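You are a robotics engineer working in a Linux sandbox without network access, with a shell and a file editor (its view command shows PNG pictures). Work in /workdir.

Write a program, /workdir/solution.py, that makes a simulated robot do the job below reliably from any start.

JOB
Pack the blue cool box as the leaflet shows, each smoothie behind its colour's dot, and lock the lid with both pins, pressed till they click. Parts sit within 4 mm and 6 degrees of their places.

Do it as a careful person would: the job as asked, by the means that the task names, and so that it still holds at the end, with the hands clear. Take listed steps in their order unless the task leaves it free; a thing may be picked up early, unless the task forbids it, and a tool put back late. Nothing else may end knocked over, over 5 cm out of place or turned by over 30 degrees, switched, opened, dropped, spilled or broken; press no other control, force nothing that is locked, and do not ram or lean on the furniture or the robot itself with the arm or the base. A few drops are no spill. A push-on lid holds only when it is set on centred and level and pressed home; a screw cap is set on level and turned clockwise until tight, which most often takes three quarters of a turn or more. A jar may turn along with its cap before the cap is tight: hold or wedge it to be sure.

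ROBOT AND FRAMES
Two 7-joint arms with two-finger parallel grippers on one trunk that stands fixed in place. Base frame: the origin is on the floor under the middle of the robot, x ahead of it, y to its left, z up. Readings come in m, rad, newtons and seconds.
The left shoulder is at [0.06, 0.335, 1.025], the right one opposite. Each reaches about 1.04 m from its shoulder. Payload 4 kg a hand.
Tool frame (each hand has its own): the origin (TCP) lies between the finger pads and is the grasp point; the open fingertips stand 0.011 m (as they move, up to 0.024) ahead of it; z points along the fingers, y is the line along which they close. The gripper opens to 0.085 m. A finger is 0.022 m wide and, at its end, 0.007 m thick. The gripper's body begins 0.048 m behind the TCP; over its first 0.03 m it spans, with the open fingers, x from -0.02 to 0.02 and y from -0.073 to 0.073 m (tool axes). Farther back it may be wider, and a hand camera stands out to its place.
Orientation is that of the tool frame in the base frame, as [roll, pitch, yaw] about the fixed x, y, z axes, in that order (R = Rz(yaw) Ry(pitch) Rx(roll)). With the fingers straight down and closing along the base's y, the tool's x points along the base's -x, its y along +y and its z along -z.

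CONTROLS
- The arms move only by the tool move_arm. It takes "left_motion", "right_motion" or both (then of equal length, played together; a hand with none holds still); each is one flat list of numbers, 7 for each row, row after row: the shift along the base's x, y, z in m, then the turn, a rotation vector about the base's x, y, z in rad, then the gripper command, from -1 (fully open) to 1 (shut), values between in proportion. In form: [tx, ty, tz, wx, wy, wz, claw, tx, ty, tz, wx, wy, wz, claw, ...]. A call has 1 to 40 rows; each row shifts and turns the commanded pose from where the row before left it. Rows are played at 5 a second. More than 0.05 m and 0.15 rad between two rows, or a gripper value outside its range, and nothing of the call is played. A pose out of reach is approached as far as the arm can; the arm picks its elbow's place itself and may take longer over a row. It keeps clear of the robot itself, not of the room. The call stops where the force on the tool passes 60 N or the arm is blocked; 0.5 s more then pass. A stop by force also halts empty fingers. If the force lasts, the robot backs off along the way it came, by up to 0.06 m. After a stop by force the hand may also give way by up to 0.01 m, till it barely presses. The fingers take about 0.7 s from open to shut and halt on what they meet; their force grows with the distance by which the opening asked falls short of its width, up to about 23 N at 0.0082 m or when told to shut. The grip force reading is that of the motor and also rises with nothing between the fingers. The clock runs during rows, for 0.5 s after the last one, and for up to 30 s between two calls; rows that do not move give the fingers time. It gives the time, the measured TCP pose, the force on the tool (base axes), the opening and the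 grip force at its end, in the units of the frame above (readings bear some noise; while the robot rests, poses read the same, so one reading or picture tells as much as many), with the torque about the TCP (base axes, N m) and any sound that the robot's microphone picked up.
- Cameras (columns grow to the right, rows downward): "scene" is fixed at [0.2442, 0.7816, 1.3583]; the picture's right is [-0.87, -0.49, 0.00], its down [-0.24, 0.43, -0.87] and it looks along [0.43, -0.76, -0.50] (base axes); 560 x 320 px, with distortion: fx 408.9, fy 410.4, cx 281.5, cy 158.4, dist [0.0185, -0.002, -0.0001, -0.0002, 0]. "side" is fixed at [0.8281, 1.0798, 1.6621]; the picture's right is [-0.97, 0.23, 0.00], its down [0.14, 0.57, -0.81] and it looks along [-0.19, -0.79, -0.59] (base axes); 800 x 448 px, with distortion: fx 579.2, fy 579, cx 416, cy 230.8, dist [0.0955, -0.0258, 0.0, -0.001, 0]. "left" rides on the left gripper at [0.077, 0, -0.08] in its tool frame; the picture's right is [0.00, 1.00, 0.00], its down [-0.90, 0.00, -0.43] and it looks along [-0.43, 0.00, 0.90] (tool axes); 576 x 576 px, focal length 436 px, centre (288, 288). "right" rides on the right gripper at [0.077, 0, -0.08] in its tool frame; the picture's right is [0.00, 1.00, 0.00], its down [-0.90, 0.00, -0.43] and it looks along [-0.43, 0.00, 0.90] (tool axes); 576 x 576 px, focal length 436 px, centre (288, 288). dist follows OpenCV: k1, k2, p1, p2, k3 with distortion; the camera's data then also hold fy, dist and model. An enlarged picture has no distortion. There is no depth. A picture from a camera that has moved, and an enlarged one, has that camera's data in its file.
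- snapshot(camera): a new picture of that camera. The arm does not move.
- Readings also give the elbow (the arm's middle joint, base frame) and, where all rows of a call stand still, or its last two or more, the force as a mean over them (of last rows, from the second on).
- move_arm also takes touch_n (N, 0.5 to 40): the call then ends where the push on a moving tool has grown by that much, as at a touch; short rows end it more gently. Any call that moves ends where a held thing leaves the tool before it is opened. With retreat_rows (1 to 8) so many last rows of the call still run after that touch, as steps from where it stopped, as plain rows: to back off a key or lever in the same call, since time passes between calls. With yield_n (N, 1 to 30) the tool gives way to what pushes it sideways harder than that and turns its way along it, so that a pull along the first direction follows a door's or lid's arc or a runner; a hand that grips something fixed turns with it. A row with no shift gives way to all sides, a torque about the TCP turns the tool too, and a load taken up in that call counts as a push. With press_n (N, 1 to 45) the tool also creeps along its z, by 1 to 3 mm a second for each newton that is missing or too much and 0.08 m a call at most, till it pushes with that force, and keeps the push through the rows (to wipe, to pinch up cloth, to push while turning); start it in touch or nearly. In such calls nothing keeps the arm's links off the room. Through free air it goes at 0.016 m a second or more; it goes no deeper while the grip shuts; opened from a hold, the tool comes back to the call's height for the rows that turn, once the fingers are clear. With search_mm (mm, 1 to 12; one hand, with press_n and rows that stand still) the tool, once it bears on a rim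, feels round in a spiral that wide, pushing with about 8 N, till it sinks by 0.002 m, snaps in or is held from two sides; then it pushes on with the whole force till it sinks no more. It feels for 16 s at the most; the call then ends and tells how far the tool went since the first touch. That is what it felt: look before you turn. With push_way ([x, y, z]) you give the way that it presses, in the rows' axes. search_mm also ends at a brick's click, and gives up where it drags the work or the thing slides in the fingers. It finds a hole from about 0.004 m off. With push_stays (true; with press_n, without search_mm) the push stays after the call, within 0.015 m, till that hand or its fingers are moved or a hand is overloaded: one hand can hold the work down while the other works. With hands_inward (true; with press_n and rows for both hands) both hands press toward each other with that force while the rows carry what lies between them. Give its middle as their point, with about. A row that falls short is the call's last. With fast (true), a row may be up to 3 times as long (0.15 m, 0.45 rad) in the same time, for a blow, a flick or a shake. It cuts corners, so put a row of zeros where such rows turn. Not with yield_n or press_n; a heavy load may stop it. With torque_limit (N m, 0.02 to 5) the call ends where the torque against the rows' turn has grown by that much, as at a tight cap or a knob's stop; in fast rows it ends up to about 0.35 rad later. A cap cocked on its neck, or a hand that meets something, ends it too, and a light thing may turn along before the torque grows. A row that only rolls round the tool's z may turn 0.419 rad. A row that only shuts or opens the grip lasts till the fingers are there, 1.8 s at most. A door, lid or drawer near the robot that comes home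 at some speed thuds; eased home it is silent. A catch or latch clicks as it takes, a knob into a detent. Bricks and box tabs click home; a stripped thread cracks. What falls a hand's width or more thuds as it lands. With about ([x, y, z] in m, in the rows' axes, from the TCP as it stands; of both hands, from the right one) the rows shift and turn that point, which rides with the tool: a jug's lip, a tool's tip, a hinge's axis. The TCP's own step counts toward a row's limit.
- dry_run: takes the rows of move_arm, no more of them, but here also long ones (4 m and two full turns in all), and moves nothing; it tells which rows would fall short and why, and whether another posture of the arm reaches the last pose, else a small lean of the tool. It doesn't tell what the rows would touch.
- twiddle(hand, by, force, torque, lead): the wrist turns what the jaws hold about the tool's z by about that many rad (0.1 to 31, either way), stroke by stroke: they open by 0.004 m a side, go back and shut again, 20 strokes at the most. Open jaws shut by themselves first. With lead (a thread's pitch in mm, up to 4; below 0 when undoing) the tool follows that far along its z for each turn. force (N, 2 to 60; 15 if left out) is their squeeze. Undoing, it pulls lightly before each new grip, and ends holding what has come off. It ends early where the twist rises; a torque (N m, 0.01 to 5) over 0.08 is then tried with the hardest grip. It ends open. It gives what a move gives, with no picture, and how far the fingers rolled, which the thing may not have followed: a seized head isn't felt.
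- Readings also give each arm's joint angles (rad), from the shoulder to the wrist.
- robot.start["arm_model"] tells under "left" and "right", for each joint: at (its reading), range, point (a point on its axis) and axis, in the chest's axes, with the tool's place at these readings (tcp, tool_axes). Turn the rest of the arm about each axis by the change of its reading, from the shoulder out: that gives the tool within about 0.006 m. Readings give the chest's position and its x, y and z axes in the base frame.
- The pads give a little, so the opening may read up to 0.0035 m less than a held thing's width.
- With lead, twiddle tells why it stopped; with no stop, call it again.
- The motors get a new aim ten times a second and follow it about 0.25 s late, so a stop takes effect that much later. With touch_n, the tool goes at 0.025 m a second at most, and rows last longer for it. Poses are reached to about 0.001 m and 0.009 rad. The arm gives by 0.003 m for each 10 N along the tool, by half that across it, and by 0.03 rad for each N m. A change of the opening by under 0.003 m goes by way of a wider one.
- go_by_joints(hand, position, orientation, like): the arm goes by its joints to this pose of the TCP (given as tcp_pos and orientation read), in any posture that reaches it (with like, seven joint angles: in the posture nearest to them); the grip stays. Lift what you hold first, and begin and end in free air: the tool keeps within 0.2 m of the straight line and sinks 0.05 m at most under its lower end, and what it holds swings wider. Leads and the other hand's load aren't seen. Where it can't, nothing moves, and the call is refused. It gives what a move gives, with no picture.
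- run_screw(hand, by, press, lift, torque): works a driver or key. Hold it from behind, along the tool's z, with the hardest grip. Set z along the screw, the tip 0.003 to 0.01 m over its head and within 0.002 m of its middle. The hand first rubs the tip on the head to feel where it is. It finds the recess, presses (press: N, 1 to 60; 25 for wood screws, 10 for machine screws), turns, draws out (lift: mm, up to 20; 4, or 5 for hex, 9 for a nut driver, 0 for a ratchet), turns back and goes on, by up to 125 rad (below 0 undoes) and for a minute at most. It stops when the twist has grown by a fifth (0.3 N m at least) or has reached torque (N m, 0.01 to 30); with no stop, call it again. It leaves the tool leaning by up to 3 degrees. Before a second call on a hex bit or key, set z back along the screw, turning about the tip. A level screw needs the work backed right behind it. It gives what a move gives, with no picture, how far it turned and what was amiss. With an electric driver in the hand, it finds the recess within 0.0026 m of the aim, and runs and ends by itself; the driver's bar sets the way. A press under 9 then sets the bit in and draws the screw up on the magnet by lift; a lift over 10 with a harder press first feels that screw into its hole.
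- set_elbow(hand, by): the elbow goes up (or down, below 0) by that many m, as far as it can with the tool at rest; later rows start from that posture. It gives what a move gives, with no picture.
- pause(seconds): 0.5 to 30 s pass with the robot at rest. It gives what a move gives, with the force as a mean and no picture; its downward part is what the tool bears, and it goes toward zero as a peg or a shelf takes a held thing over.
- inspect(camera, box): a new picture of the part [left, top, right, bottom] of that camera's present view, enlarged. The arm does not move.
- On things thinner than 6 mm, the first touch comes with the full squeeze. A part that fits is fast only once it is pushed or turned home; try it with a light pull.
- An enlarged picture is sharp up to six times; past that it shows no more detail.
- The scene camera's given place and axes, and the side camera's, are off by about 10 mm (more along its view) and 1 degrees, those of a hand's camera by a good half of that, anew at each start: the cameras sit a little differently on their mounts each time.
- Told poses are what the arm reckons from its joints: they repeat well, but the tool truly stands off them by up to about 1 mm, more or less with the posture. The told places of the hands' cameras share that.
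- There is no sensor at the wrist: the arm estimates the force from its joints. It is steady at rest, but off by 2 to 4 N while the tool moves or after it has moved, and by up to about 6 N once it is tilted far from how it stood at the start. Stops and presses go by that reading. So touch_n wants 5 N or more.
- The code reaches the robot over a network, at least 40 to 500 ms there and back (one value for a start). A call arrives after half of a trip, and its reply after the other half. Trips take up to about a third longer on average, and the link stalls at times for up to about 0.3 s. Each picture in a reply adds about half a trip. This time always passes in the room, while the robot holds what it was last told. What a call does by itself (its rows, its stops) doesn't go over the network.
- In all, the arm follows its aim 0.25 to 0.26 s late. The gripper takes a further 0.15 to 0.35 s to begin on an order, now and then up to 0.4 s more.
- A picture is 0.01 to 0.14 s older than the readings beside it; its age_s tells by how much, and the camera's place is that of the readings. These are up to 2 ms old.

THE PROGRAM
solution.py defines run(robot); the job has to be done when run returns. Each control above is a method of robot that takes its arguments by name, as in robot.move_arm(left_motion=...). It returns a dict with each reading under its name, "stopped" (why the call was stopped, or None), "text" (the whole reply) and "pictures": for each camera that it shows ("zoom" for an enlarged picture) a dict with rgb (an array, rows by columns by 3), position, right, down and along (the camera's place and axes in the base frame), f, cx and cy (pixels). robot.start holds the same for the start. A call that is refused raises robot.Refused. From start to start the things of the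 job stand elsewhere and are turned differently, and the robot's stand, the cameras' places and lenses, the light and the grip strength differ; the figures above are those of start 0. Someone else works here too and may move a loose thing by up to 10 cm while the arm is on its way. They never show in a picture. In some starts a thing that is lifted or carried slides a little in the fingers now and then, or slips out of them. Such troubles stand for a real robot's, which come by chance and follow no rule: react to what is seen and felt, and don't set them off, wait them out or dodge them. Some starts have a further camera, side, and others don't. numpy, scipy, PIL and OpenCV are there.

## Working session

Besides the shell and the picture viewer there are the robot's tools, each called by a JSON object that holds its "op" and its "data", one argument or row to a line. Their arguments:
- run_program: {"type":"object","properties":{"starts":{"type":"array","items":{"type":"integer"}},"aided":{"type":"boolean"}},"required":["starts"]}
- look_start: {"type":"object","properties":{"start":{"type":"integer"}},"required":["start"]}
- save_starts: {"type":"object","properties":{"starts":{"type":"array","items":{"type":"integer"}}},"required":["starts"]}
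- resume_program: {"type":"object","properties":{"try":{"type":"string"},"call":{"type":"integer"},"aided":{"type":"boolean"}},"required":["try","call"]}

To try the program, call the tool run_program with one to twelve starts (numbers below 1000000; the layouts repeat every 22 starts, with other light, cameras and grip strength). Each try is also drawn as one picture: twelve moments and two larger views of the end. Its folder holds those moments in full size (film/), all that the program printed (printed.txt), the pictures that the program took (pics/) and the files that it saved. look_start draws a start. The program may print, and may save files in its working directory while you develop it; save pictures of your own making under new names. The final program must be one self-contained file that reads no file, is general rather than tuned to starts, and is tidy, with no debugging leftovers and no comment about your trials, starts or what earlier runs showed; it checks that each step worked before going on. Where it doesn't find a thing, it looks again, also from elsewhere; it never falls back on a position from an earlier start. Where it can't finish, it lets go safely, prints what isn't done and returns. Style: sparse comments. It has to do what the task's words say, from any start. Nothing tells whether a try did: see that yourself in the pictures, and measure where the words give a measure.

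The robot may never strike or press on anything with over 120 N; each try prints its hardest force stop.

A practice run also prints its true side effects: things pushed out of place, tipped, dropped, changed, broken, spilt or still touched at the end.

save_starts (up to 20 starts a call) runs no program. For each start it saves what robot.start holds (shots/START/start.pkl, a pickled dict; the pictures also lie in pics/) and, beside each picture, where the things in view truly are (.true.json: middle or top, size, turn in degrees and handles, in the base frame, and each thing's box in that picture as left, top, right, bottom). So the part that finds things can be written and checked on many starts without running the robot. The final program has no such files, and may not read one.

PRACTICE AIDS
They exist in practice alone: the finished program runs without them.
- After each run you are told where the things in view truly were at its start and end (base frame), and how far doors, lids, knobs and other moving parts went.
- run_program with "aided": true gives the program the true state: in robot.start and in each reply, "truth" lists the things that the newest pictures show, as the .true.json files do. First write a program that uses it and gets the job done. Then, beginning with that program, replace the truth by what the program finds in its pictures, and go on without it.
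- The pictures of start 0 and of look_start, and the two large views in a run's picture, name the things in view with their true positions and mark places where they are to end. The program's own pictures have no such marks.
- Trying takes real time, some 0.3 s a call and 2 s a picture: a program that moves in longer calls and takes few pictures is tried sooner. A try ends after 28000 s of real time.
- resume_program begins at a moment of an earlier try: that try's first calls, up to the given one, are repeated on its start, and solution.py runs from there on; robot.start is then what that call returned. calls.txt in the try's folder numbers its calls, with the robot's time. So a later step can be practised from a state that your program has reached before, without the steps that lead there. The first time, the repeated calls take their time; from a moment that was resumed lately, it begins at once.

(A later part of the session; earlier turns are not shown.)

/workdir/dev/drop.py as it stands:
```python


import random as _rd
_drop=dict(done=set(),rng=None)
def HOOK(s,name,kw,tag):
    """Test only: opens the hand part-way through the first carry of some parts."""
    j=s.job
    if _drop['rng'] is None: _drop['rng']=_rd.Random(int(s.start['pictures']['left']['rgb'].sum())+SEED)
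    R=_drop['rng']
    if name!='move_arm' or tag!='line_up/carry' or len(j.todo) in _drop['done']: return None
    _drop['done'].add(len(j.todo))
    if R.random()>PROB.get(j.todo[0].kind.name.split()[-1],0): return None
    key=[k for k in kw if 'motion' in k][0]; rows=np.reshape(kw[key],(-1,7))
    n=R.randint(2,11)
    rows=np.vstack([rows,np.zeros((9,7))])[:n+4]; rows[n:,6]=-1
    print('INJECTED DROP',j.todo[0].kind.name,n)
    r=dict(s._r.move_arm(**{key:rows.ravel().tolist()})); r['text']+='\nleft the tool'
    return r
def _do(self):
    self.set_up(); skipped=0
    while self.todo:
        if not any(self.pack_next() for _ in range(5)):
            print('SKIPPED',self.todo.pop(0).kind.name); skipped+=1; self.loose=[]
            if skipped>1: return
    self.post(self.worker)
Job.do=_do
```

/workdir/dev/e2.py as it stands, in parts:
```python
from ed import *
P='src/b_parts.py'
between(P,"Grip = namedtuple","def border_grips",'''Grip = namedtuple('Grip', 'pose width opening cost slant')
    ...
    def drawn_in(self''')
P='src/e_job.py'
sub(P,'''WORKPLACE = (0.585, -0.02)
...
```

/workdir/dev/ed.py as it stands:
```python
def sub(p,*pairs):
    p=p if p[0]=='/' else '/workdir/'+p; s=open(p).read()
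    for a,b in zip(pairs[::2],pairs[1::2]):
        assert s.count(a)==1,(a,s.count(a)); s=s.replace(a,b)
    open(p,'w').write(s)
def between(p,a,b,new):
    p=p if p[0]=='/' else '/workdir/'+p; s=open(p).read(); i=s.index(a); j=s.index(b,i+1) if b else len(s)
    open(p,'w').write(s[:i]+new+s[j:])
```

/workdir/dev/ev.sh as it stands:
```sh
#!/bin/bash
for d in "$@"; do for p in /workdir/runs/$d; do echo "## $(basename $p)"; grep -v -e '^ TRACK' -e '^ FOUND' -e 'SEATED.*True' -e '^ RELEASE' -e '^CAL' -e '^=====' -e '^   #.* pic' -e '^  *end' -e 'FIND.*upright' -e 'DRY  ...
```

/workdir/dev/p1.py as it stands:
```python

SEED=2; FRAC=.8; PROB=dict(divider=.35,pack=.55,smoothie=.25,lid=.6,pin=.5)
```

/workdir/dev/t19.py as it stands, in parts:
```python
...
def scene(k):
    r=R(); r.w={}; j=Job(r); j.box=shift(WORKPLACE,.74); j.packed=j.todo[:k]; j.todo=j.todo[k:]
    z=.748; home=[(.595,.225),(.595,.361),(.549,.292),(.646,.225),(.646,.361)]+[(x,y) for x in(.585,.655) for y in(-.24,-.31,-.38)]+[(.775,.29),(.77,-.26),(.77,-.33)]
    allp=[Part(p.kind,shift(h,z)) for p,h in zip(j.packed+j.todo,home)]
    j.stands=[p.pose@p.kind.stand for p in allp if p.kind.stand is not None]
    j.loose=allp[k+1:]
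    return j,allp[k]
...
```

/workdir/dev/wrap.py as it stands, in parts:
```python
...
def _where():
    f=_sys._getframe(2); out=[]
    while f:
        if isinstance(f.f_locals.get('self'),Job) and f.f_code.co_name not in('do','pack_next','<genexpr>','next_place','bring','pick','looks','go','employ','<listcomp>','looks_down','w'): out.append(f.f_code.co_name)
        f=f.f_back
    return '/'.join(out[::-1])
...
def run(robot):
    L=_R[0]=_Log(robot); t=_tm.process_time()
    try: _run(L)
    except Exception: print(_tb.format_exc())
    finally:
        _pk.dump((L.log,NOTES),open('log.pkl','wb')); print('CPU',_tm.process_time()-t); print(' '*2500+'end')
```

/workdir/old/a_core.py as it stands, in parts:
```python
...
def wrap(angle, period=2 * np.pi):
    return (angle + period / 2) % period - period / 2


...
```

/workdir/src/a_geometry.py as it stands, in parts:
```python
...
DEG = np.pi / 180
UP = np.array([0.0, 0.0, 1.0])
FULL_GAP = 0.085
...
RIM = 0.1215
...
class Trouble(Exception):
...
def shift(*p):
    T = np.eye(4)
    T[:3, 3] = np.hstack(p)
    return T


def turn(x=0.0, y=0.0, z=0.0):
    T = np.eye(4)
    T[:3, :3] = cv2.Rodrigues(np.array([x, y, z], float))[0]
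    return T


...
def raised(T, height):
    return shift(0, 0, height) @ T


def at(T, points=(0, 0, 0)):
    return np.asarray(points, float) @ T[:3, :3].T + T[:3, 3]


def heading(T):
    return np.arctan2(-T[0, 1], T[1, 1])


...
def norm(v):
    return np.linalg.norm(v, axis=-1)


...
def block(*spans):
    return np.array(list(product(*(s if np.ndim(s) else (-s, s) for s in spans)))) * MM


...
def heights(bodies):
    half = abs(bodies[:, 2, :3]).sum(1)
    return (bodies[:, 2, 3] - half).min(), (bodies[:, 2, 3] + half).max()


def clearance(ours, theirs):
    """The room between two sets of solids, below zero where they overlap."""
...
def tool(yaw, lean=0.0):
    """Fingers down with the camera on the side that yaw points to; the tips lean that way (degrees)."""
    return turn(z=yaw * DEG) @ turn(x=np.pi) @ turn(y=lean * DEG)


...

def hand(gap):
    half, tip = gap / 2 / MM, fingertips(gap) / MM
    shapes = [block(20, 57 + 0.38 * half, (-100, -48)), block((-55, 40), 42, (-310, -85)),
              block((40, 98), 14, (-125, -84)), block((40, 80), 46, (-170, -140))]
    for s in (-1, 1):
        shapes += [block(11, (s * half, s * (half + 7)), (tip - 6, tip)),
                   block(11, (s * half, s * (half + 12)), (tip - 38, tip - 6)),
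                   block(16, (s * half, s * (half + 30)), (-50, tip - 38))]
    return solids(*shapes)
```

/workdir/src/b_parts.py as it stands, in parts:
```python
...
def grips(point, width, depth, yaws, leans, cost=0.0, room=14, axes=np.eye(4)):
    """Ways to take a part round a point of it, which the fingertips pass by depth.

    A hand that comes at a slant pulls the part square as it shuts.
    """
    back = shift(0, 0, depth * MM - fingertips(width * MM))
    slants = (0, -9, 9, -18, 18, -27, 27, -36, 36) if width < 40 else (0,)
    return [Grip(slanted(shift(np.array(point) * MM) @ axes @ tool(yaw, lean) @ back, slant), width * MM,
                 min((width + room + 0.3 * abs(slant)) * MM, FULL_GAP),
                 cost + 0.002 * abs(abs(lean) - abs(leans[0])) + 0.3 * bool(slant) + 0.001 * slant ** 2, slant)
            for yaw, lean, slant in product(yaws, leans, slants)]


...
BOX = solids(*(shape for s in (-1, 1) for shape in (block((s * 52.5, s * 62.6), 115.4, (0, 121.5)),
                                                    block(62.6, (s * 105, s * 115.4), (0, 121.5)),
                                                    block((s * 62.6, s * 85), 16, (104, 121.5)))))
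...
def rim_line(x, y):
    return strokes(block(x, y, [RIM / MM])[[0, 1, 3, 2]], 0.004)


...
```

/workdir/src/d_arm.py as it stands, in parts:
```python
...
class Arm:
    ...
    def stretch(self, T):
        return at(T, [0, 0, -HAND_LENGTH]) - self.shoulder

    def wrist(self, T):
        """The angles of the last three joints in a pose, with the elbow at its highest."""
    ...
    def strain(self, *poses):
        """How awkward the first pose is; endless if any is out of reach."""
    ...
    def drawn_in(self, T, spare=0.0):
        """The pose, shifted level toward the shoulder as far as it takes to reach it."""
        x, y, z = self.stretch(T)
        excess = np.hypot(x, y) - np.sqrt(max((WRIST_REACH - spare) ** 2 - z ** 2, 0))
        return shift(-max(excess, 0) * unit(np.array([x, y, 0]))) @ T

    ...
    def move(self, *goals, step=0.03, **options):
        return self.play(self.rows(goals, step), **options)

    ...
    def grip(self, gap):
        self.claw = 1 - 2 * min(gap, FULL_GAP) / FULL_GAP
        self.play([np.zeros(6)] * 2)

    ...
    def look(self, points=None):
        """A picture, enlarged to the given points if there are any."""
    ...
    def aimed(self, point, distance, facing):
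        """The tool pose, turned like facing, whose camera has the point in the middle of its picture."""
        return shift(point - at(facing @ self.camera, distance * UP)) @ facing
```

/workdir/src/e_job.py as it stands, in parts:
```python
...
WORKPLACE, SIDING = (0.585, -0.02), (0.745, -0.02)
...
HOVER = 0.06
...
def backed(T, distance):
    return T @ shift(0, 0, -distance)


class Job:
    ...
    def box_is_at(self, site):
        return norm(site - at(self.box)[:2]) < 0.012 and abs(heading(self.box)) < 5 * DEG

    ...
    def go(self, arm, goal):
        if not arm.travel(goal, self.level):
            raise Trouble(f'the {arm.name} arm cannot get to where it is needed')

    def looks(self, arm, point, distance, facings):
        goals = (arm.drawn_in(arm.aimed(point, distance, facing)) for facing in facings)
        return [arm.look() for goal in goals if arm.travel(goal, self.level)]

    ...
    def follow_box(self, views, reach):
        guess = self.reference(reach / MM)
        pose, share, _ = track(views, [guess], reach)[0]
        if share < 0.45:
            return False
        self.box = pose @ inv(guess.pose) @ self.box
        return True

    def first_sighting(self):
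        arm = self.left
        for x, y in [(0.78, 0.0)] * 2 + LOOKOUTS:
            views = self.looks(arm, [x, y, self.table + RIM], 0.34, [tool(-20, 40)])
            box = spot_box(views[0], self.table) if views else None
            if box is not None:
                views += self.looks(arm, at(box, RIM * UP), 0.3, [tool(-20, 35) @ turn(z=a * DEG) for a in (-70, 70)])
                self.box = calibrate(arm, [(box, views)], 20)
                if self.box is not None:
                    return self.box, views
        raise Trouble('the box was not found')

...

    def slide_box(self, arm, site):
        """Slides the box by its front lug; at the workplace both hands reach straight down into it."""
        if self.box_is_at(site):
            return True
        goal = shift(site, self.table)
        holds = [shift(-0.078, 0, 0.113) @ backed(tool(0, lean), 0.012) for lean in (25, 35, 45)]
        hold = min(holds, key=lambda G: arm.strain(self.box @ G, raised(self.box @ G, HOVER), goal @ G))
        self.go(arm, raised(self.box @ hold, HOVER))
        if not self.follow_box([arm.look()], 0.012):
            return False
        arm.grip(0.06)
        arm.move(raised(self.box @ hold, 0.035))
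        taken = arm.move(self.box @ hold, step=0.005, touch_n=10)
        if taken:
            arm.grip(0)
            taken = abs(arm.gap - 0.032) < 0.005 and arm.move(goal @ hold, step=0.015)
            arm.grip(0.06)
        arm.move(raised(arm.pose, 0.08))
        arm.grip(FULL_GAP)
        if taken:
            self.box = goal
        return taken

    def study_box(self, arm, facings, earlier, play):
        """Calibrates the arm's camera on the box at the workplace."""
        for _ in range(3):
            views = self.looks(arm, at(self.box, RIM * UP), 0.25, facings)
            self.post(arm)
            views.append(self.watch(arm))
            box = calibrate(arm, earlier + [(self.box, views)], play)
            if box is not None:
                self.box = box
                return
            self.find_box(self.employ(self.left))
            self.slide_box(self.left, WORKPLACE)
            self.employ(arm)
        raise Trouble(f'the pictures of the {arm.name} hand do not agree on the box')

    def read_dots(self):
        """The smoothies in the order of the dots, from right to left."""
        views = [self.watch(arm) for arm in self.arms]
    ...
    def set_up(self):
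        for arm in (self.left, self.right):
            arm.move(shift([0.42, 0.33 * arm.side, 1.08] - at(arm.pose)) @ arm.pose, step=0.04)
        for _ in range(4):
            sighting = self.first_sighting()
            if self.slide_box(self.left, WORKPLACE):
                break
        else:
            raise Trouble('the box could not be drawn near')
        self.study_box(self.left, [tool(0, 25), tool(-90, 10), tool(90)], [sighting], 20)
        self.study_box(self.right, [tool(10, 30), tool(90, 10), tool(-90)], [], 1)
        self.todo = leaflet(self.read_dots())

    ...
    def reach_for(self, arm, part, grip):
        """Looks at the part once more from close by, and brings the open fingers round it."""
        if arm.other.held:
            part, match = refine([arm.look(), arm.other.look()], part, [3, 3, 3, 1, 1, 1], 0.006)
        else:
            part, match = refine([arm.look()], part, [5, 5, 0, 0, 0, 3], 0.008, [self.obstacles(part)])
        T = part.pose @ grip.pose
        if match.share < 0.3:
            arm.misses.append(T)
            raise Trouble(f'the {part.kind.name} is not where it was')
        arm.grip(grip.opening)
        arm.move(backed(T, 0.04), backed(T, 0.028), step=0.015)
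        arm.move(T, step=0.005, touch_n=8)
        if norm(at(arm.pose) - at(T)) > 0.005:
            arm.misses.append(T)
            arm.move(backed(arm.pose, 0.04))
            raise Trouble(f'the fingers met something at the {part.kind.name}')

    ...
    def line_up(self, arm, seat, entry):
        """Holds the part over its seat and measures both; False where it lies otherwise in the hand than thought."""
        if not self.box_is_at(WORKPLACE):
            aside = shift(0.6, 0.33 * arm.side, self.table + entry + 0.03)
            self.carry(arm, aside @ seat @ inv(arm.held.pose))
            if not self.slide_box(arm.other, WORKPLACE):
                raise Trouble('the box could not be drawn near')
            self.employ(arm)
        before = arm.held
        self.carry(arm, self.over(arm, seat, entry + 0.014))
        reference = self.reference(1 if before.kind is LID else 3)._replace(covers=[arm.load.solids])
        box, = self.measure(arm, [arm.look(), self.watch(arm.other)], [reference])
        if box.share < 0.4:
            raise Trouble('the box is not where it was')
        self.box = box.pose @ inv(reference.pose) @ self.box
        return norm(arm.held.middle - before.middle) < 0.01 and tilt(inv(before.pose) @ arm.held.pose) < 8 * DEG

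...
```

```bash
cd /workdir && sed -i "s/('do','pack_next'/('do','_do','pack_next'/" dev/wrap.py; sed -i 's#_do/##' runs/013*/printed.txt; dev/ev.sh 013_start12 | head -3; dev/ev.sh 013_start6 013_start9 | grep -v 'insert t.*TOUCH'; grep -B7 'box is not where' runs/013_start6/printed.txt | grep -v pic | cut -c1-200; grep -h '^CAL' runs/013_start{6,9,13,14,17,20}/printed.txt | cut -c1-100
```

```text
## 013_start12
 #31 l set_up/slide_box t 48.4 [0.6779, -0.0225, 0.8737] F [-1.3, 0.6, 1.2] gap 0.0605 {'touch_n': 10} ["stopped in row 6 TOUCH
 #48 l set_up/slide_box t 68.6 [0.6785, -0.0222, 0.8742] F [-0.6, 1.3, 2.2] gap 0.0605 {'touch_n': 10} ["stopped in row 6 TOUCH
## 013_start6
the box is not where it was; looking again.
 #365 l clear_hands/set_down t 531.1 [0.7652, 0.2815, 0.804] F [0.3, 0.8, 1.7] gap 0.0139 {'touch_n': 6} ["stopped in row 7 TOUCH
SEATED lid False
FIND [98, 99, 100] fallen 7.4s
the box is not where it was; looking again.
 #427 l clear_hands/set_down t 621.7 [0.7646, 0.2799, 0.8036] F [-0.9, -0.8, -0.5] gap 0.0139 {'touch_n': 6} ["stopped in row 7 TOUCH
SEATED lid False
FIND [109, 110, 111] fallen 7.5s
FIND [118, 119, 120] fallen 3.4s
The cool box is packed and both pins have clicked.
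## 013_start9
 #299 r line_up/carry t 467.8 [0.5999, -0.3826, 0.9822] F [-0.5, -0.4, -0.1] gap 0.0 ['stopped in row 8 (right hand): the held thing left the tool
the purple smoothie slipped out of the right hand; looking again.
SEATED purple smoothie False
FIND [79, 80, 81] fallen 12.3s
 #327 r line_up/carry t 519.8 [0.6751, -0.3819, 0.9812] F [0.6, 2.3, 0.5] gap 0.0 ['stopped in row 8 (right hand): the held thing left the tool
the purple smoothie slipped out of the right hand; looking again.
SEATED purple smoothie False
FIND [87, 88, 89] fallen 13.7s
FIND [96, 97, 98] fallen 12.1s
 #390 r line_up/carry t 637.9 [0.5878, -0.3141, 0.9799] F [-0.4, 0.3, -1.7] gap 0.0 ['stopped in row 8 (right hand): the held thing left the tool
the purple smoothie slipped out of the right hand; looking again.
SEATED purple smoothie False
FIND [104, 105, 106] fallen 13.3s
 #414 r take/reach_for t 684.9 [0.5862, -0.2792, 0.8199] F [-0.7, -0.7, 1.2] gap 0.0531 ['stopped in row 9 (right hand): the force on the tool passed its limit at 60 N (the readings are from after the
 #415 r take/reach_for t 686.2 [0.588, -0.28, 0.8192] F [0.2, -3.1, 0.0] gap 0.0531 {'touch_n': 8} ["stopped in row 3 TOUCH
the fingers met something at the purple smoothie; looking again.
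SEATED purple smoothie False
FIND [112, 113, 114] fallen 15.6s
DID hand_over
FIND [125, 126, 127] fallen 8.3s
DID draw_nearer
FIND [129, 130, 131] fallen 7.6s
The cool box is packed and both pins have clicked.
   #356 l take/reach_for t 513.4 [0.7649, 0.2822, 0.8033] [3.14, 0.257, 1.553] F [-0.7, 1.0, 1.8] gap 0.0355 {'touch_n': 8} 
   #357 l take t 514.8 [0.7648, 0.2823, 0.803] [3.14, 0.258, 1.553] F [-0.8, 2.0, 2.3] gap 0.0139  
   #359 l line_up/carry t 521.2 [0.5866, -0.021, 0.9313] [3.14, 0.264, -1.568] F [2.6, 1.0, -1.3] gap 0.0139  
 TRACK line_up/measure [89, 90] share 0.88 moved [-0.6  0.6 -0.1] [-0.1  4.6  0.2] lid [ 0.586 -0.018  0.901] tilt 4.5 yaw 180.0 | err [-1.1 -0.1  0.9] true tilt 5 yaw 90.0
 TRACK line_up/measure [89, 90] share 0.03 moved [ 0.1 -0.4 -0.1] [ 0.  0. -0.] box [ 0.5871 -0.0186  0.7408]
the box is not where it was; looking again.
--
   #417 r line_up/post t 605.9 [0.502, -0.0194, 0.9438] [-3.141, -0.436, 0.006] F [2.7, -0.4, -1.3] gap 0.0848 {'hand': 'right', 'by': 0.025153889094633917} 
   #419 r line_up/post t 610.4 [0.4201, -0.2555, 1.1231] [3.136, 0.522, -2.185] F [2.2, 0.4, -0.5] gap 0.0848  
   #421 l line_up/carry t 613.9 [0.5856, -0.0207, 0.9298] [-3.138, -0.005, -1.573] F [2.0, 1.2, -1.7] gap 0.0139  
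 TRACK line_up/measure [103, 104] share 0.87 moved [0.8 0.2 0.2] [-0.   0.1  0. ] lid [ 0.585 -0.022  0.898] tilt 0.4 yaw -0.1 | err [-0.5 -0.7  0.4] true tilt 0 yaw -90.0
 TRACK line_up/measure [103, 104] share 0.14 moved [-0.6  1.   0.1] [ 0.   0.  -0.1] box [ 0.5844 -0.019   0.74  ]
the box is not where it was; looking again.
CAL left [-1.4  8.2  0.8] [ 2.9 -1.  -0.9] (array([785.1, -29.8, 738.6]), np.float64(-2.73)) [229. 1
CAL left [-2.   8.1 -0.7] [0.4 0.6 2.6] (array([586.7, -19. , 740. ]), np.float64(0.18)) [234. 199. 
CAL right [ 2.9  0.3 13.1] [-0.3  5.8 -6.6] (array([587.2, -18.4, 740.9]), np.float64(0.34)) [229. 2
CAL left [-2.4 -3.8 -2.5] [-4.7 -1.2  8.7] (array([793.6, -32.6, 740.3]), np.float64(-7.74)) [243. 2
CAL left [-3.3 -5.3 -1.4] [-7.2  1.3 11.6] (array([587. , -22.2, 739.6]), np.float64(-0.51)) [232. 2
CAL right [ 6.1 -4.4 -1.7] [-4.4  0.3  7.7] (array([587.9, -22.8, 740.1]), np.float64(-0.43)) [244. 
CAL left [1.9 0.3 2.7] [ 2.   2.9 -5.5] (array([763.7, -18.6, 742.8]), np.float64(-4.6)) [196. 172. 
CAL left [ 1.3 -2.7  7.1] [-0.5  4.6 -0.9] (array([589.7, -21.4, 739.4]), np.float64(-0.51)) [218.  
CAL right [-6.4 -3.9  1.9] [ 2.7  3.4 -0.2] (array([590.2, -21.4, 740.8]), np.float64(-0.37)) [189. 
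CAL left [ 1.7  0.9 -0.3] [ 5.4 -7.7 -1.7] (array([780.7,   0.9, 738.9]), np.float64(-1.96)) [197. 1
CAL left [ 1.7  0.9 -1.1] [ 4.6 -8.   2.2] (array([587.2, -19.8, 739.6]), np.float64(-0.04)) [197. 1
CAL right [-1.5 -5.3 -8.2] [2.2 1.1 1.7] (array([586.9, -19. , 740.6]), np.float64(0.15)) [210.  185
CAL left [ 2.8 -0.8 -3.8] [ 3.6 -6.8 -0.1] (array([749.5, -10.4, 733.2]), np.float64(1.47)) [184.5 1
CAL left [  2.2   1.5 -10.4] [ 1.9 -5.   3.8] (array([584.2, -21.9, 739.2]), np.float64(-0.43)) [184
CAL right [-2.2 -5.7 -9.1] [-5.6  7.1  1.6] (array([584.9, -22. , 740.5]), np.float64(-0.45)) [201. 
CAL left [0.7 1.  4. ] [ 0.4 -6.5  1.6] (array([760.1, -42.9, 744.2]), np.float64(4.24)) [191.  168.
CAL left [-0.1 -2.1  9.5] [-1.6 -3.8  7.8] (array([592. , -21.4, 739.6]), np.float64(-0.74)) [189.  
CAL right [-1.7 -1.   0.3] [ 1.4  0.9 -6.3] (array([593.2, -22.4, 740.4]), np.float64(-0.75)) [205. 
```

```bash
cd /workdir && grep -e 'TRACK.* box \[' runs/013_start6/printed.txt | tail -12 | cut -c1-160; grep -B14 -A3 'passed its limit' runs/013_start9/printed.txt | grep -v ' pic' | cut -c1-230;  grep -A62 'FIND .112' runs/013_start9/printed.txt | grep -e TRACK -e '====' | cut -c1-220; cd dev; python3 u.py 013_start9 3 .8 104:108 112 113
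```

```text
 TRACK line_up/measure [59, 60] share 0.89 moved [-0.4 -0.1  0.2] [ 0.  0. -0.] box [ 0.5871 -0.0184  0.7407]
 TRACK line_up/measure [65, 66] share 0.98 moved [0.4 0.1 0.2] [0.  0.  0.1] box [ 0.5875 -0.0182  0.741 ]
 TRACK line_up/measure [71, 72] share 0.88 moved [-0.3 -0.1  0.1] [0. 0. 0.] box [ 0.5872 -0.0184  0.7411]
 TRACK line_up/measure [77, 78] share 0.98 moved [-0.  0.  0.] [ 0.   0.  -0.1] box [ 0.5872 -0.0183  0.7411]
 TRACK line_up/measure [83, 84] share 0.89 moved [-0.2  0.1 -0.2] [ 0.  0. -0.] box [ 0.587  -0.0183  0.7409]
 TRACK line_up/measure [89, 90] share 0.03 moved [ 0.1 -0.4 -0.1] [ 0.  0. -0.] box [ 0.5871 -0.0186  0.7408]
 TRACK find_box/follow_box [91] share 0.02 moved [ 1.6 -1.6 -0. ] [ 0.  0. -0.] box [ 0.5886 -0.0199  0.7409]
 TRACK find_box/follow_box [92, 93, 94] share 0.87 moved [ 0.5 -0.7 -0.9] [ 0.   0.  -0.6] box [ 0.527  -0.0249  0.7399]
 TRACK line_up/slide_box/follow_box [102] share 1.00 moved [0.6 0.2 0.2] [0.  0.  0.1] box [ 0.5274 -0.0244  0.7401]
 TRACK line_up/measure [103, 104] share 0.14 moved [-0.6  1.   0.1] [ 0.   0.  -0.1] box [ 0.5844 -0.019   0.74  ]
 TRACK find_box/follow_box [105] share 0.97 moved [-4.   7.9  0.6] [0.  0.  3.1] box [ 0.581  -0.0121  0.7406]
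 TRACK line_up/measure [113, 114] share 0.94 moved [-1.4 -0.9 -0.3] [ 0.   0.  -0.1] box [ 0.5796 -0.0131  0.7403]
   #405 r find/survey t 659.5 [0.6661, -0.3419, 1.0552] [3.14, -0.297, 0.002] F [0.7, 0.0, 0.1] gap 0.0851  
   #408 r find/survey t 663.8 [0.5608, -0.2576, 1.0239] [2.854, 0.079, 1.819] F [1.0, -0.7, 0.5] gap 0.0851  
FIND [104, 105, 106] fallen 13.3s
 FOUND pin [ 0.777 -0.337  0.766] tilt 0.0 yaw -0.0 | err [-0.  -1.1  0.4] true tilt 0 yaw -83.0
 FOUND pin [ 0.768 -0.268  0.766] tilt 0.0 yaw -0.0 | err [ 0.1 -1.8  0.4] true tilt 0 yaw -83.0
 FOUND purple smoothie [ 0.615 -0.369  0.77 ] tilt 91.1 yaw 102.1 | err [-0.1 -1.3  0.1] true tilt 90 yaw -169.0
===== right purple smoothie [ 0.615 -0.369  0.77 ] tilt 91.1 yaw 102.1 | err [-0.1 -1.3  0.1] true tilt 90 yaw -169.0 grip [ -8.   4. 102.] [ 0.68 -0.13 -0.72] [  0.03    0.053   1.077 -27.   ]
   #411 r hover t 680.7 [0.5591, -0.2157, 0.8778] [-2.816, 0.792, 2.395] F [-0.7, -1.2, -0.2] gap 0.0851  
 TRACK take/reach_for [107] share 0.73 moved [-3.5 -1.   0. ] [0.  0.  1.1] purple smoothie [ 0.617 -0.372  0.77 ] tilt 91.1 yaw 103.2 | err [ 2.  -4.4  0.1] true tilt 90 yaw -169.0
   #413 r take/reach_for t 682.5 [0.5588, -0.2161, 0.878] [-2.818, 0.79, 2.395] F [-0.9, -1.2, -0.9] gap 0.0531  
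   #414 r take/reach_for t 684.9 [0.5862, -0.2792, 0.8199] [-2.878, 0.743, 2.387] F [-0.7, -0.7, 1.2] gap 0.0531  ['stopped in row 9 (right hand): the force on the tool passed its limit at 60 N (the readings are from after the sto
   #415 r take/reach_for t 686.2 [0.588, -0.28, 0.8192] [-2.876, 0.754, 2.384] F [0.2, -3.1, 0.0] gap 0.0531 {'touch_n': 8} ["stopped in row 3 (right hand): the force on the tool changed by as much as was asked; the commanded pose
   #416 r take/reach_for t 687.3 [0.5741, -0.2538, 0.8469] [-2.861, 0.766, 2.395] F [0.9, -0.8, -1.4] gap 0.0531  
the fingers met something at the purple smoothie; looking again.
===== right purple smoothie [ 0.615 -0.369  0.77 ] tilt 91.9 yaw 101.9 | err [-0.  -1.1  0.5] true tilt 90 yaw -169.0 grip [-9.  0. 40.] [ 1. -0. -0.] [0.044 0.06  1.    0.   ]
 TRACK take/reach_for [115] share 0.38 moved [ 3.5  0.3 -0. ] [-0.  -0.  -0.3] purple smoothie [ 0.614 -0.366  0.77 ] tilt 91.9 yaw 101.6 | err [-1.2  2.3  0.5] true tilt 90 yaw -169.0
 TRACK hand_over/measure [116, 117] share 0.44 moved [ 2.2  0.8 -2.5] [0.  1.4 0.2] purple smoothie [ 0.674 -0.07   0.981] tilt 93.4 yaw 101.2 | err [-0.9 -0.   2.3] true tilt 90 yaw -169.0
 TRACK hand_over/take/reach_for [118, 119] share 0.56 moved [ 2.8 -0.6 -0.9] [ 0.2 -0.  -0.1] purple smoothie [ 0.746 -0.031  0.968] tilt 51.0 yaw 85.0 | err [-0.9  0.3  1.9] true tilt 48 yaw -129.0
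 TRACK line_up/measure [120, 121] share 0.53 moved [ 0.8  0.1 -0.6] [0.  1.4 0. ] purple smoothie [ 0.614 -0.077  0.925] tilt 1.6 yaw 0.1 | err [-0.9  0.5  0.7] true tilt 4 yaw 162.0
 TRACK line_up/measure [120, 121] share 0.89 moved [0.6 0.2 0.4] [0.  0.  0.1] box [ 0.5864 -0.0226  0.7398]
 TRACK is_seated [122, 123, 124] share 0.52 moved [ 2.  -1.1  1.3] [-0.1  0.3  0. ] purple smoothie [ 0.615 -0.077  0.804] tilt 0.3 yaw 0.2 | err [-1.  -1.6  0.1] true tilt 0 yaw 162.0
===== left lid [0.779 0.269 0.771] tilt 0.0 yaw 1.1 | err [-0.1 -0.4 -0.6] true tilt 0 yaw -89.0 grip [-3. -0. 55.] [ 0.16  0.   -0.99] [0.014 0.038 0.381 9.   ]
```

View /workdir/dev/a.png

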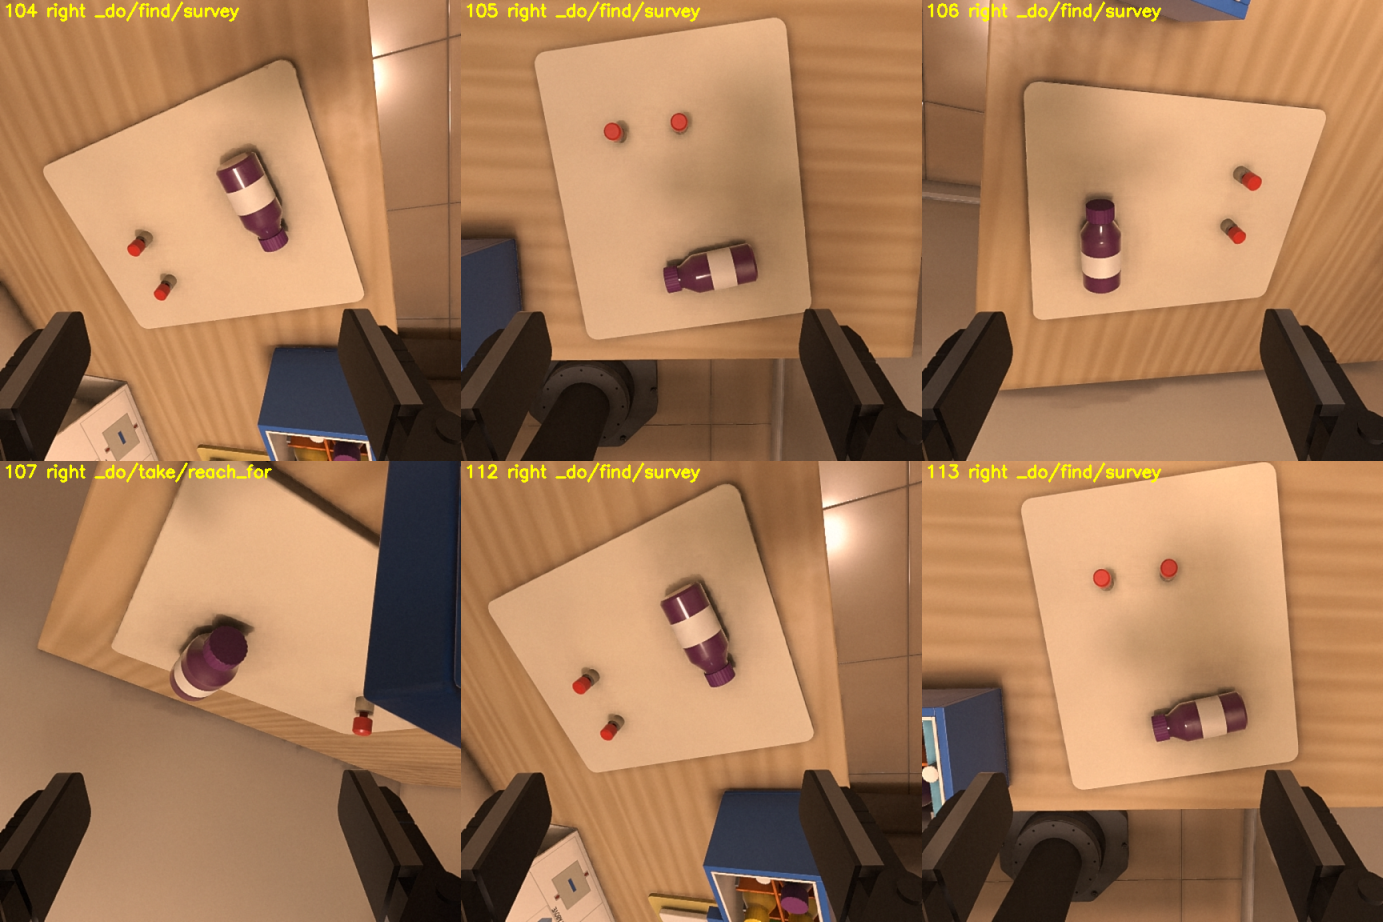

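```bash
cd /workdir/dev && cat > t20.py <<'EOF'
from env import *
T=shift(0.588,-0.28,0.8192); T[:3,:3]=Rotation.from_euler('xyz',[-2.876,0.754,2.384]).as_matrix()
box=shift(.587,-.0225,.74)
print([round(clearance(T@h[None],box@BOX)*1000) for h in hand(.053)])
P=at(inv(T)@box,rim_line(62.6,115.4)[0])*1000
print(np.round(P[(P[:,2]>-200)][::3]))
print([round(heights(T@h[None])[0]-.748,3) for h in hand(.053)])
EOF
python3 t20.py; grep -A12 'passed its limit' ../runs/013_start9/calls.txt | head -20 | cut -c1-300; ls ../runs/013_start9/film
```

```text
[29, 20, 13, -6, 161, 141, 117, 126, 103, 69]
[[  77.   25. -142.]
 [  83.   32. -149.]
 [  89.   39. -157.]
 [  95.   45. -165.]
 [ 101.   52. -173.]
 [ 107.   59. -180.]
 [ 113.   66. -188.]
 [ 119.   73. -196.]
 [  82.  206. -196.]
 [  76.  200. -189.]
 [  70.  193. -181.]
 [  64.  186. -173.]
 [  58.  179. -165.]
 [  52.  172. -158.]
 [  46.  165. -150.]
 [  40.  158. -142.]
 [  34.  151. -134.]
 [  28.  144. -127.]
 [  22.  137. -119.]
 [  16.  130. -111.]
 [  10.  123. -103.]
 [  16.  114. -106.]
 [  22.  104. -110.]
 [  28.   95. -113.]
 [  35.   85. -117.]
 [  41.   76. -121.]
 [  47.   66. -124.]
 [  54.   57. -128.]
 [  60.   47. -131.]
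 [  66.   38. -135.]
 [  73.   28. -139.]]
[np.float64(0.078), np.float64(0.096), np.float64(0.061), np.float64(0.106), np.float64(0.054), np.float64(0.059), np.float64(0.078), np.float64(0.043), np.float64(0.046), np.float64(0.062)]
00_0s.png
01_45s.png
02_85s.png
03_114s.png
04_162s.png
05_229s.png
06_324s.png
07_450s.png
08_627s.png
09_738s.png
10_866s.png
11_996s.png
```

```bash
cd /workdir/dev && python3 - <<'EOF'
from ed import *
sub('src/a_geometry.py','''def hand(gap):
''','''def hand(gap):
    """The hand with its camera, and all that it sweeps as it comes along its z."""
''','''block(20, 57 + 0.38 * half, (-100, -48))''','''block(20, 57 + 0.38 * half, (-220, -48))''','''block((40, 98), 14, (-125, -84)), block((40, 80), 46, (-170, -140))]''','''block((40, 102), 18, (-240, -80)), block((40, 86), 50, (-280, -132))]''')
sub('src/b_parts.py','0.001 * slant ** 2','0.0017 * slant ** 2')
P='src/e_job.py'
between(P,'    def slide_box','    def study_box','''    def slide_box(self, arm, site):
        """Slides the box by its front lug; at the workplace both hands reach straight down into it."""
        def look_at_box():
            if not self.follow_box([arm.look()], 0.016):
                raise Trouble('the box is not where it was')

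        holds = [shift(-0.08, 0, 0.114) @ backed(tool(0, lean), 0.012) for lean in (25, 35, 45)]
        for _ in range(4):
            if self.box_is_at(site):
                return
            goal = shift(site, self.table)
            hold = min(holds, key=lambda G: arm.strain(self.box @ G, raised(self.box @ G, HOVER), goal @ G))
            self.go(arm, raised(self.box @ hold, HOVER))
            look_at_box()
            arm.grip(0.06)
            arm.move(raised(self.box @ hold, 0.035))
            if not arm.move(self.box @ hold, step=0.005, touch_n=10):
                arm.move(backed(arm.pose, 0.003))
            arm.grip(0)
            if abs(arm.gap - 0.032) < 0.005:
                carried = inv(arm.pose) @ self.box
                arm.move(shift(site, self.table) @ inv(carried), step=0.015)
                self.box = shift(at(arm.pose @ carried)[:2], self.table) @ turn(z=heading(arm.pose @ carried))
            arm.grip(0.06)
            arm.move(raised(arm.pose, HOVER))
            arm.grip(FULL_GAP)
            look_at_box()
        raise Trouble('the box could not be slid to where it is needed')

''')
sub(P,'''            if self.slide_box(self.left, WORKPLACE):
                break
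''','''            try:
                self.slide_box(self.left, WORKPLACE)
                break
            except Trouble as trouble:
                print(f'{trouble}; looking again.')
''','''                views += self.looks(arm, at(box, RIM * UP), 0.3, [tool(-20, 35) @ turn(z=a * DEG) for a in (-70, 70)])
''','''                facings = [tool(-65, 40) @ turn(z=20 * DEG), tool(5, 48) @ turn(z=-60 * DEG)]
                views += self.looks(arm, at(box, RIM * UP), 0.3, facings)
''','''        arm.move(backed(T, 0.04), backed(T, 0.028), step=0.015)
        arm.move(T, step=0.005, touch_n=8)
''','''        arm.move(backed(T, 0.045))
        arm.move(T, step=0.005, touch_n=8)
''')
EOF
cat > t21.py <<'EOF'
from t19 import *
j,p=scene(0); a=j.left
for x in(.68,.75,.83,.9):
  for y in(-.06,.02):
    Ts=[a.aimed(np.array([x,y,.86]),d,f) for d,f in((.34,tool(-20,40)),(.3,tool(-65,40)@turn(z=20*DEG)),(.3,tool(5,48)@turn(z=-60*DEG)))]
    print(x,y,[(np.round(at(T),2).tolist(),round(float(norm(a.stretch(T))),2),np.round(a.wrist(a.drawn_in(T)),1).tolist()) for T in Ts])
EOF
python3 t21.py; grep -h DRY ../runs/013*/printed.txt | cut -c1-60; grep -m8 '^   #' ../runs/013_start19/printed.txt | cut -c1-420
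```

```text
0.68 -0.06 [([0.59, -0.03, 1.08], 0.54, [0.4, 0.6, -0.6]), ([0.63, 0.01, 1.04], 0.56, [-0.7, 0.8, 1.6]), ([0.55, -0.03, 1.01], 0.5, [1.1, 0.8, -2.8])]
0.68 0.02 [([0.59, 0.05, 1.08], 0.5, [0.3, 0.5, -0.4]), ([0.63, 0.09, 1.04], 0.55, [-0.8, 0.9, 1.8]), ([0.55, 0.05, 1.01], 0.44, [1.2, 0.7, -2.9])]
0.75 -0.06 [([0.66, -0.03, 1.08], 0.58, [0.3, 0.7, -0.4]), ([0.7, 0.01, 1.04], 0.62, [-0.7, 1.0, 1.5]), ([0.62, -0.03, 1.01], 0.54, [1.0, 0.8, -2.7])]
0.75 0.02 [([0.66, 0.05, 1.08], 0.55, [0.1, 0.6, -0.2]), ([0.7, 0.09, 1.04], 0.61, [-0.7, 1.0, 1.7]), ([0.62, 0.05, 1.01], 0.48, [1.2, 0.6, -2.7])]
0.83 -0.06 [([0.74, -0.03, 1.08], 0.64, [0.2, 0.8, -0.3]), ([0.78, 0.01, 1.04], 0.7, [-0.6, 1.2, 1.4]), ([0.7, -0.03, 1.01], 0.59, [0.9, 0.7, -2.5])]
0.83 0.02 [([0.74, 0.05, 1.08], 0.61, [0.1, 0.7, -0.1]), ([0.78, 0.09, 1.04], 0.68, [-0.6, 1.2, 1.5]), ([0.7, 0.05, 1.01], 0.54, [1.0, 0.6, -2.5])]
0.9 -0.06 [([0.81, -0.03, 1.08], 0.7, [0.1, 0.9, -0.2]), ([0.85, 0.01, 1.04], 0.76, [-0.6, 1.3, 1.3]), ([0.77, -0.03, 1.01], 0.64, [0.8, 0.8, -2.3])]
0.9 0.02 [([0.81, 0.05, 1.08], 0.67, [0.0, 0.8, -0.0]), ([0.85, 0.09, 1.04], 0.75, [-0.6, 1.4, 1.4]), ([0.77, 0.05, 1.01], 0.6, [0.9, 0.6, -2.3])]
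   #36 DRY set_up/study_box right hand would fall short: row
   #3 DRY set_up/first_sighting left hand would fall short: 
   #3 DRY set_up/first_sighting left hand would fall short: 
   #37 DRY set_up/study_box right hand would fall short: row
   #37 DRY set_up/study_box right hand would fall short: row
   #3 DRY set_up/first_sighting left hand would fall short: 
   #1 l set_up t 1.6 [0.4198, 0.3311, 1.0805] [-3.14, 0.0, 3.14] F [-0.3, -0.7, 0.3] gap 0.0853  
   #2 r set_up t 3.0 [0.4204, -0.3303, 1.0797] [3.14, 0.005, -3.141] F [0.4, -0.2, -0.9] gap 0.0853  
   #3 DRY set_up/first_sighting left hand would fall short: row 11, 12, 13, 14, 15, 16, 17, 18, 19, 20, 21, 22, 23, 24, 25, 26, 27 (row 11: joint 6, 7 at its end (1 is at the shoulder); short by 0.016 m and 0.14 rad; another posture of the arm reaches the last pose)
   #4 l set_up/first_sighting t 4.0 [0.4196, 0.3305, 1.1401] [3.141, 0.002, 3.142] F [-0.2, -0.5, -0.9] gap 0.0853  
   #5 l set_up/first_sighting t 13.9 [0.6918, 0.0305, 1.1409] [-3.141, -0.694, -0.353] F [-1.4, 1.9, 0.3] gap 0.0853 {'hand': 'left', 'position': [0.6915701905552584, 0.030896258495705348, 1.140531498834529], 'orientation': [3.141592653589793, -0.6981317007977316, -0.34906585039886595], 'like': [0.47934806652896494, 0.5, 0.0, 1.4, 0.11616583712465005, 0.8044947308065169, -0.1807819885553372]} 
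   #6 l set_up/first_sighting t 15.1 [0.6909, 0.0314, 1.08] [3.142, -0.704, -0.344] F [-1.6, -1.0, -0.1] gap 0.0853  
   #7 pic0 left set_up/first_sighting
   #9 l set_up/first_sighting t 18.1 [0.6955, 0.0548, 1.03] [2.559, -0.196, 0.93] F [-1.6, -0.7, 0.9] gap 0.0853  
```

```bash
cd /workdir/dev && python3 - <<'EOF'
from ed import *
sub('src/e_job.py','turn(z=-60 * DEG)]','turn(z=-25 * DEG)]','''            if not self.slide_box(arm.other, WORKPLACE):
                raise Trouble('the box could not be drawn near')
''','''            self.slide_box(arm.other, WORKPLACE)
''','arm.move(shift(site, self.table) @ inv(carried)','arm.move(goal @ inv(carried)')
sub('dev/wrap.py',"print(' '*2500+'end')","print(' '*2500+'end')")
EOF
python3 t19.py 8 1 3 5 12 2>&1 | grep -v -i warn; ./mk.sh dev/p1.py dev/drop.py
```

```text
short divider 0.5s
    3 l75 r3
    2 slide_box drag l75 r3 slide_box
    1 l3
    1 slide_box l75 r3 slide_box
    1 slide_box drag drag l75 r3 slide_box
ice pack 0.5s
    5 l16 r20 l16
    2 slide_box l16 r20 l16 slide_box
    1 l16
purple smoothie 1.1s
    3 r44 l30
    2 l30s-18 r44 l30
    1 r30
    1 r30s-18 l44 r30
    1 slide_box drag l44 r30 slide_box
pin 1.1s
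    6 r8 l18
    2 r18
```

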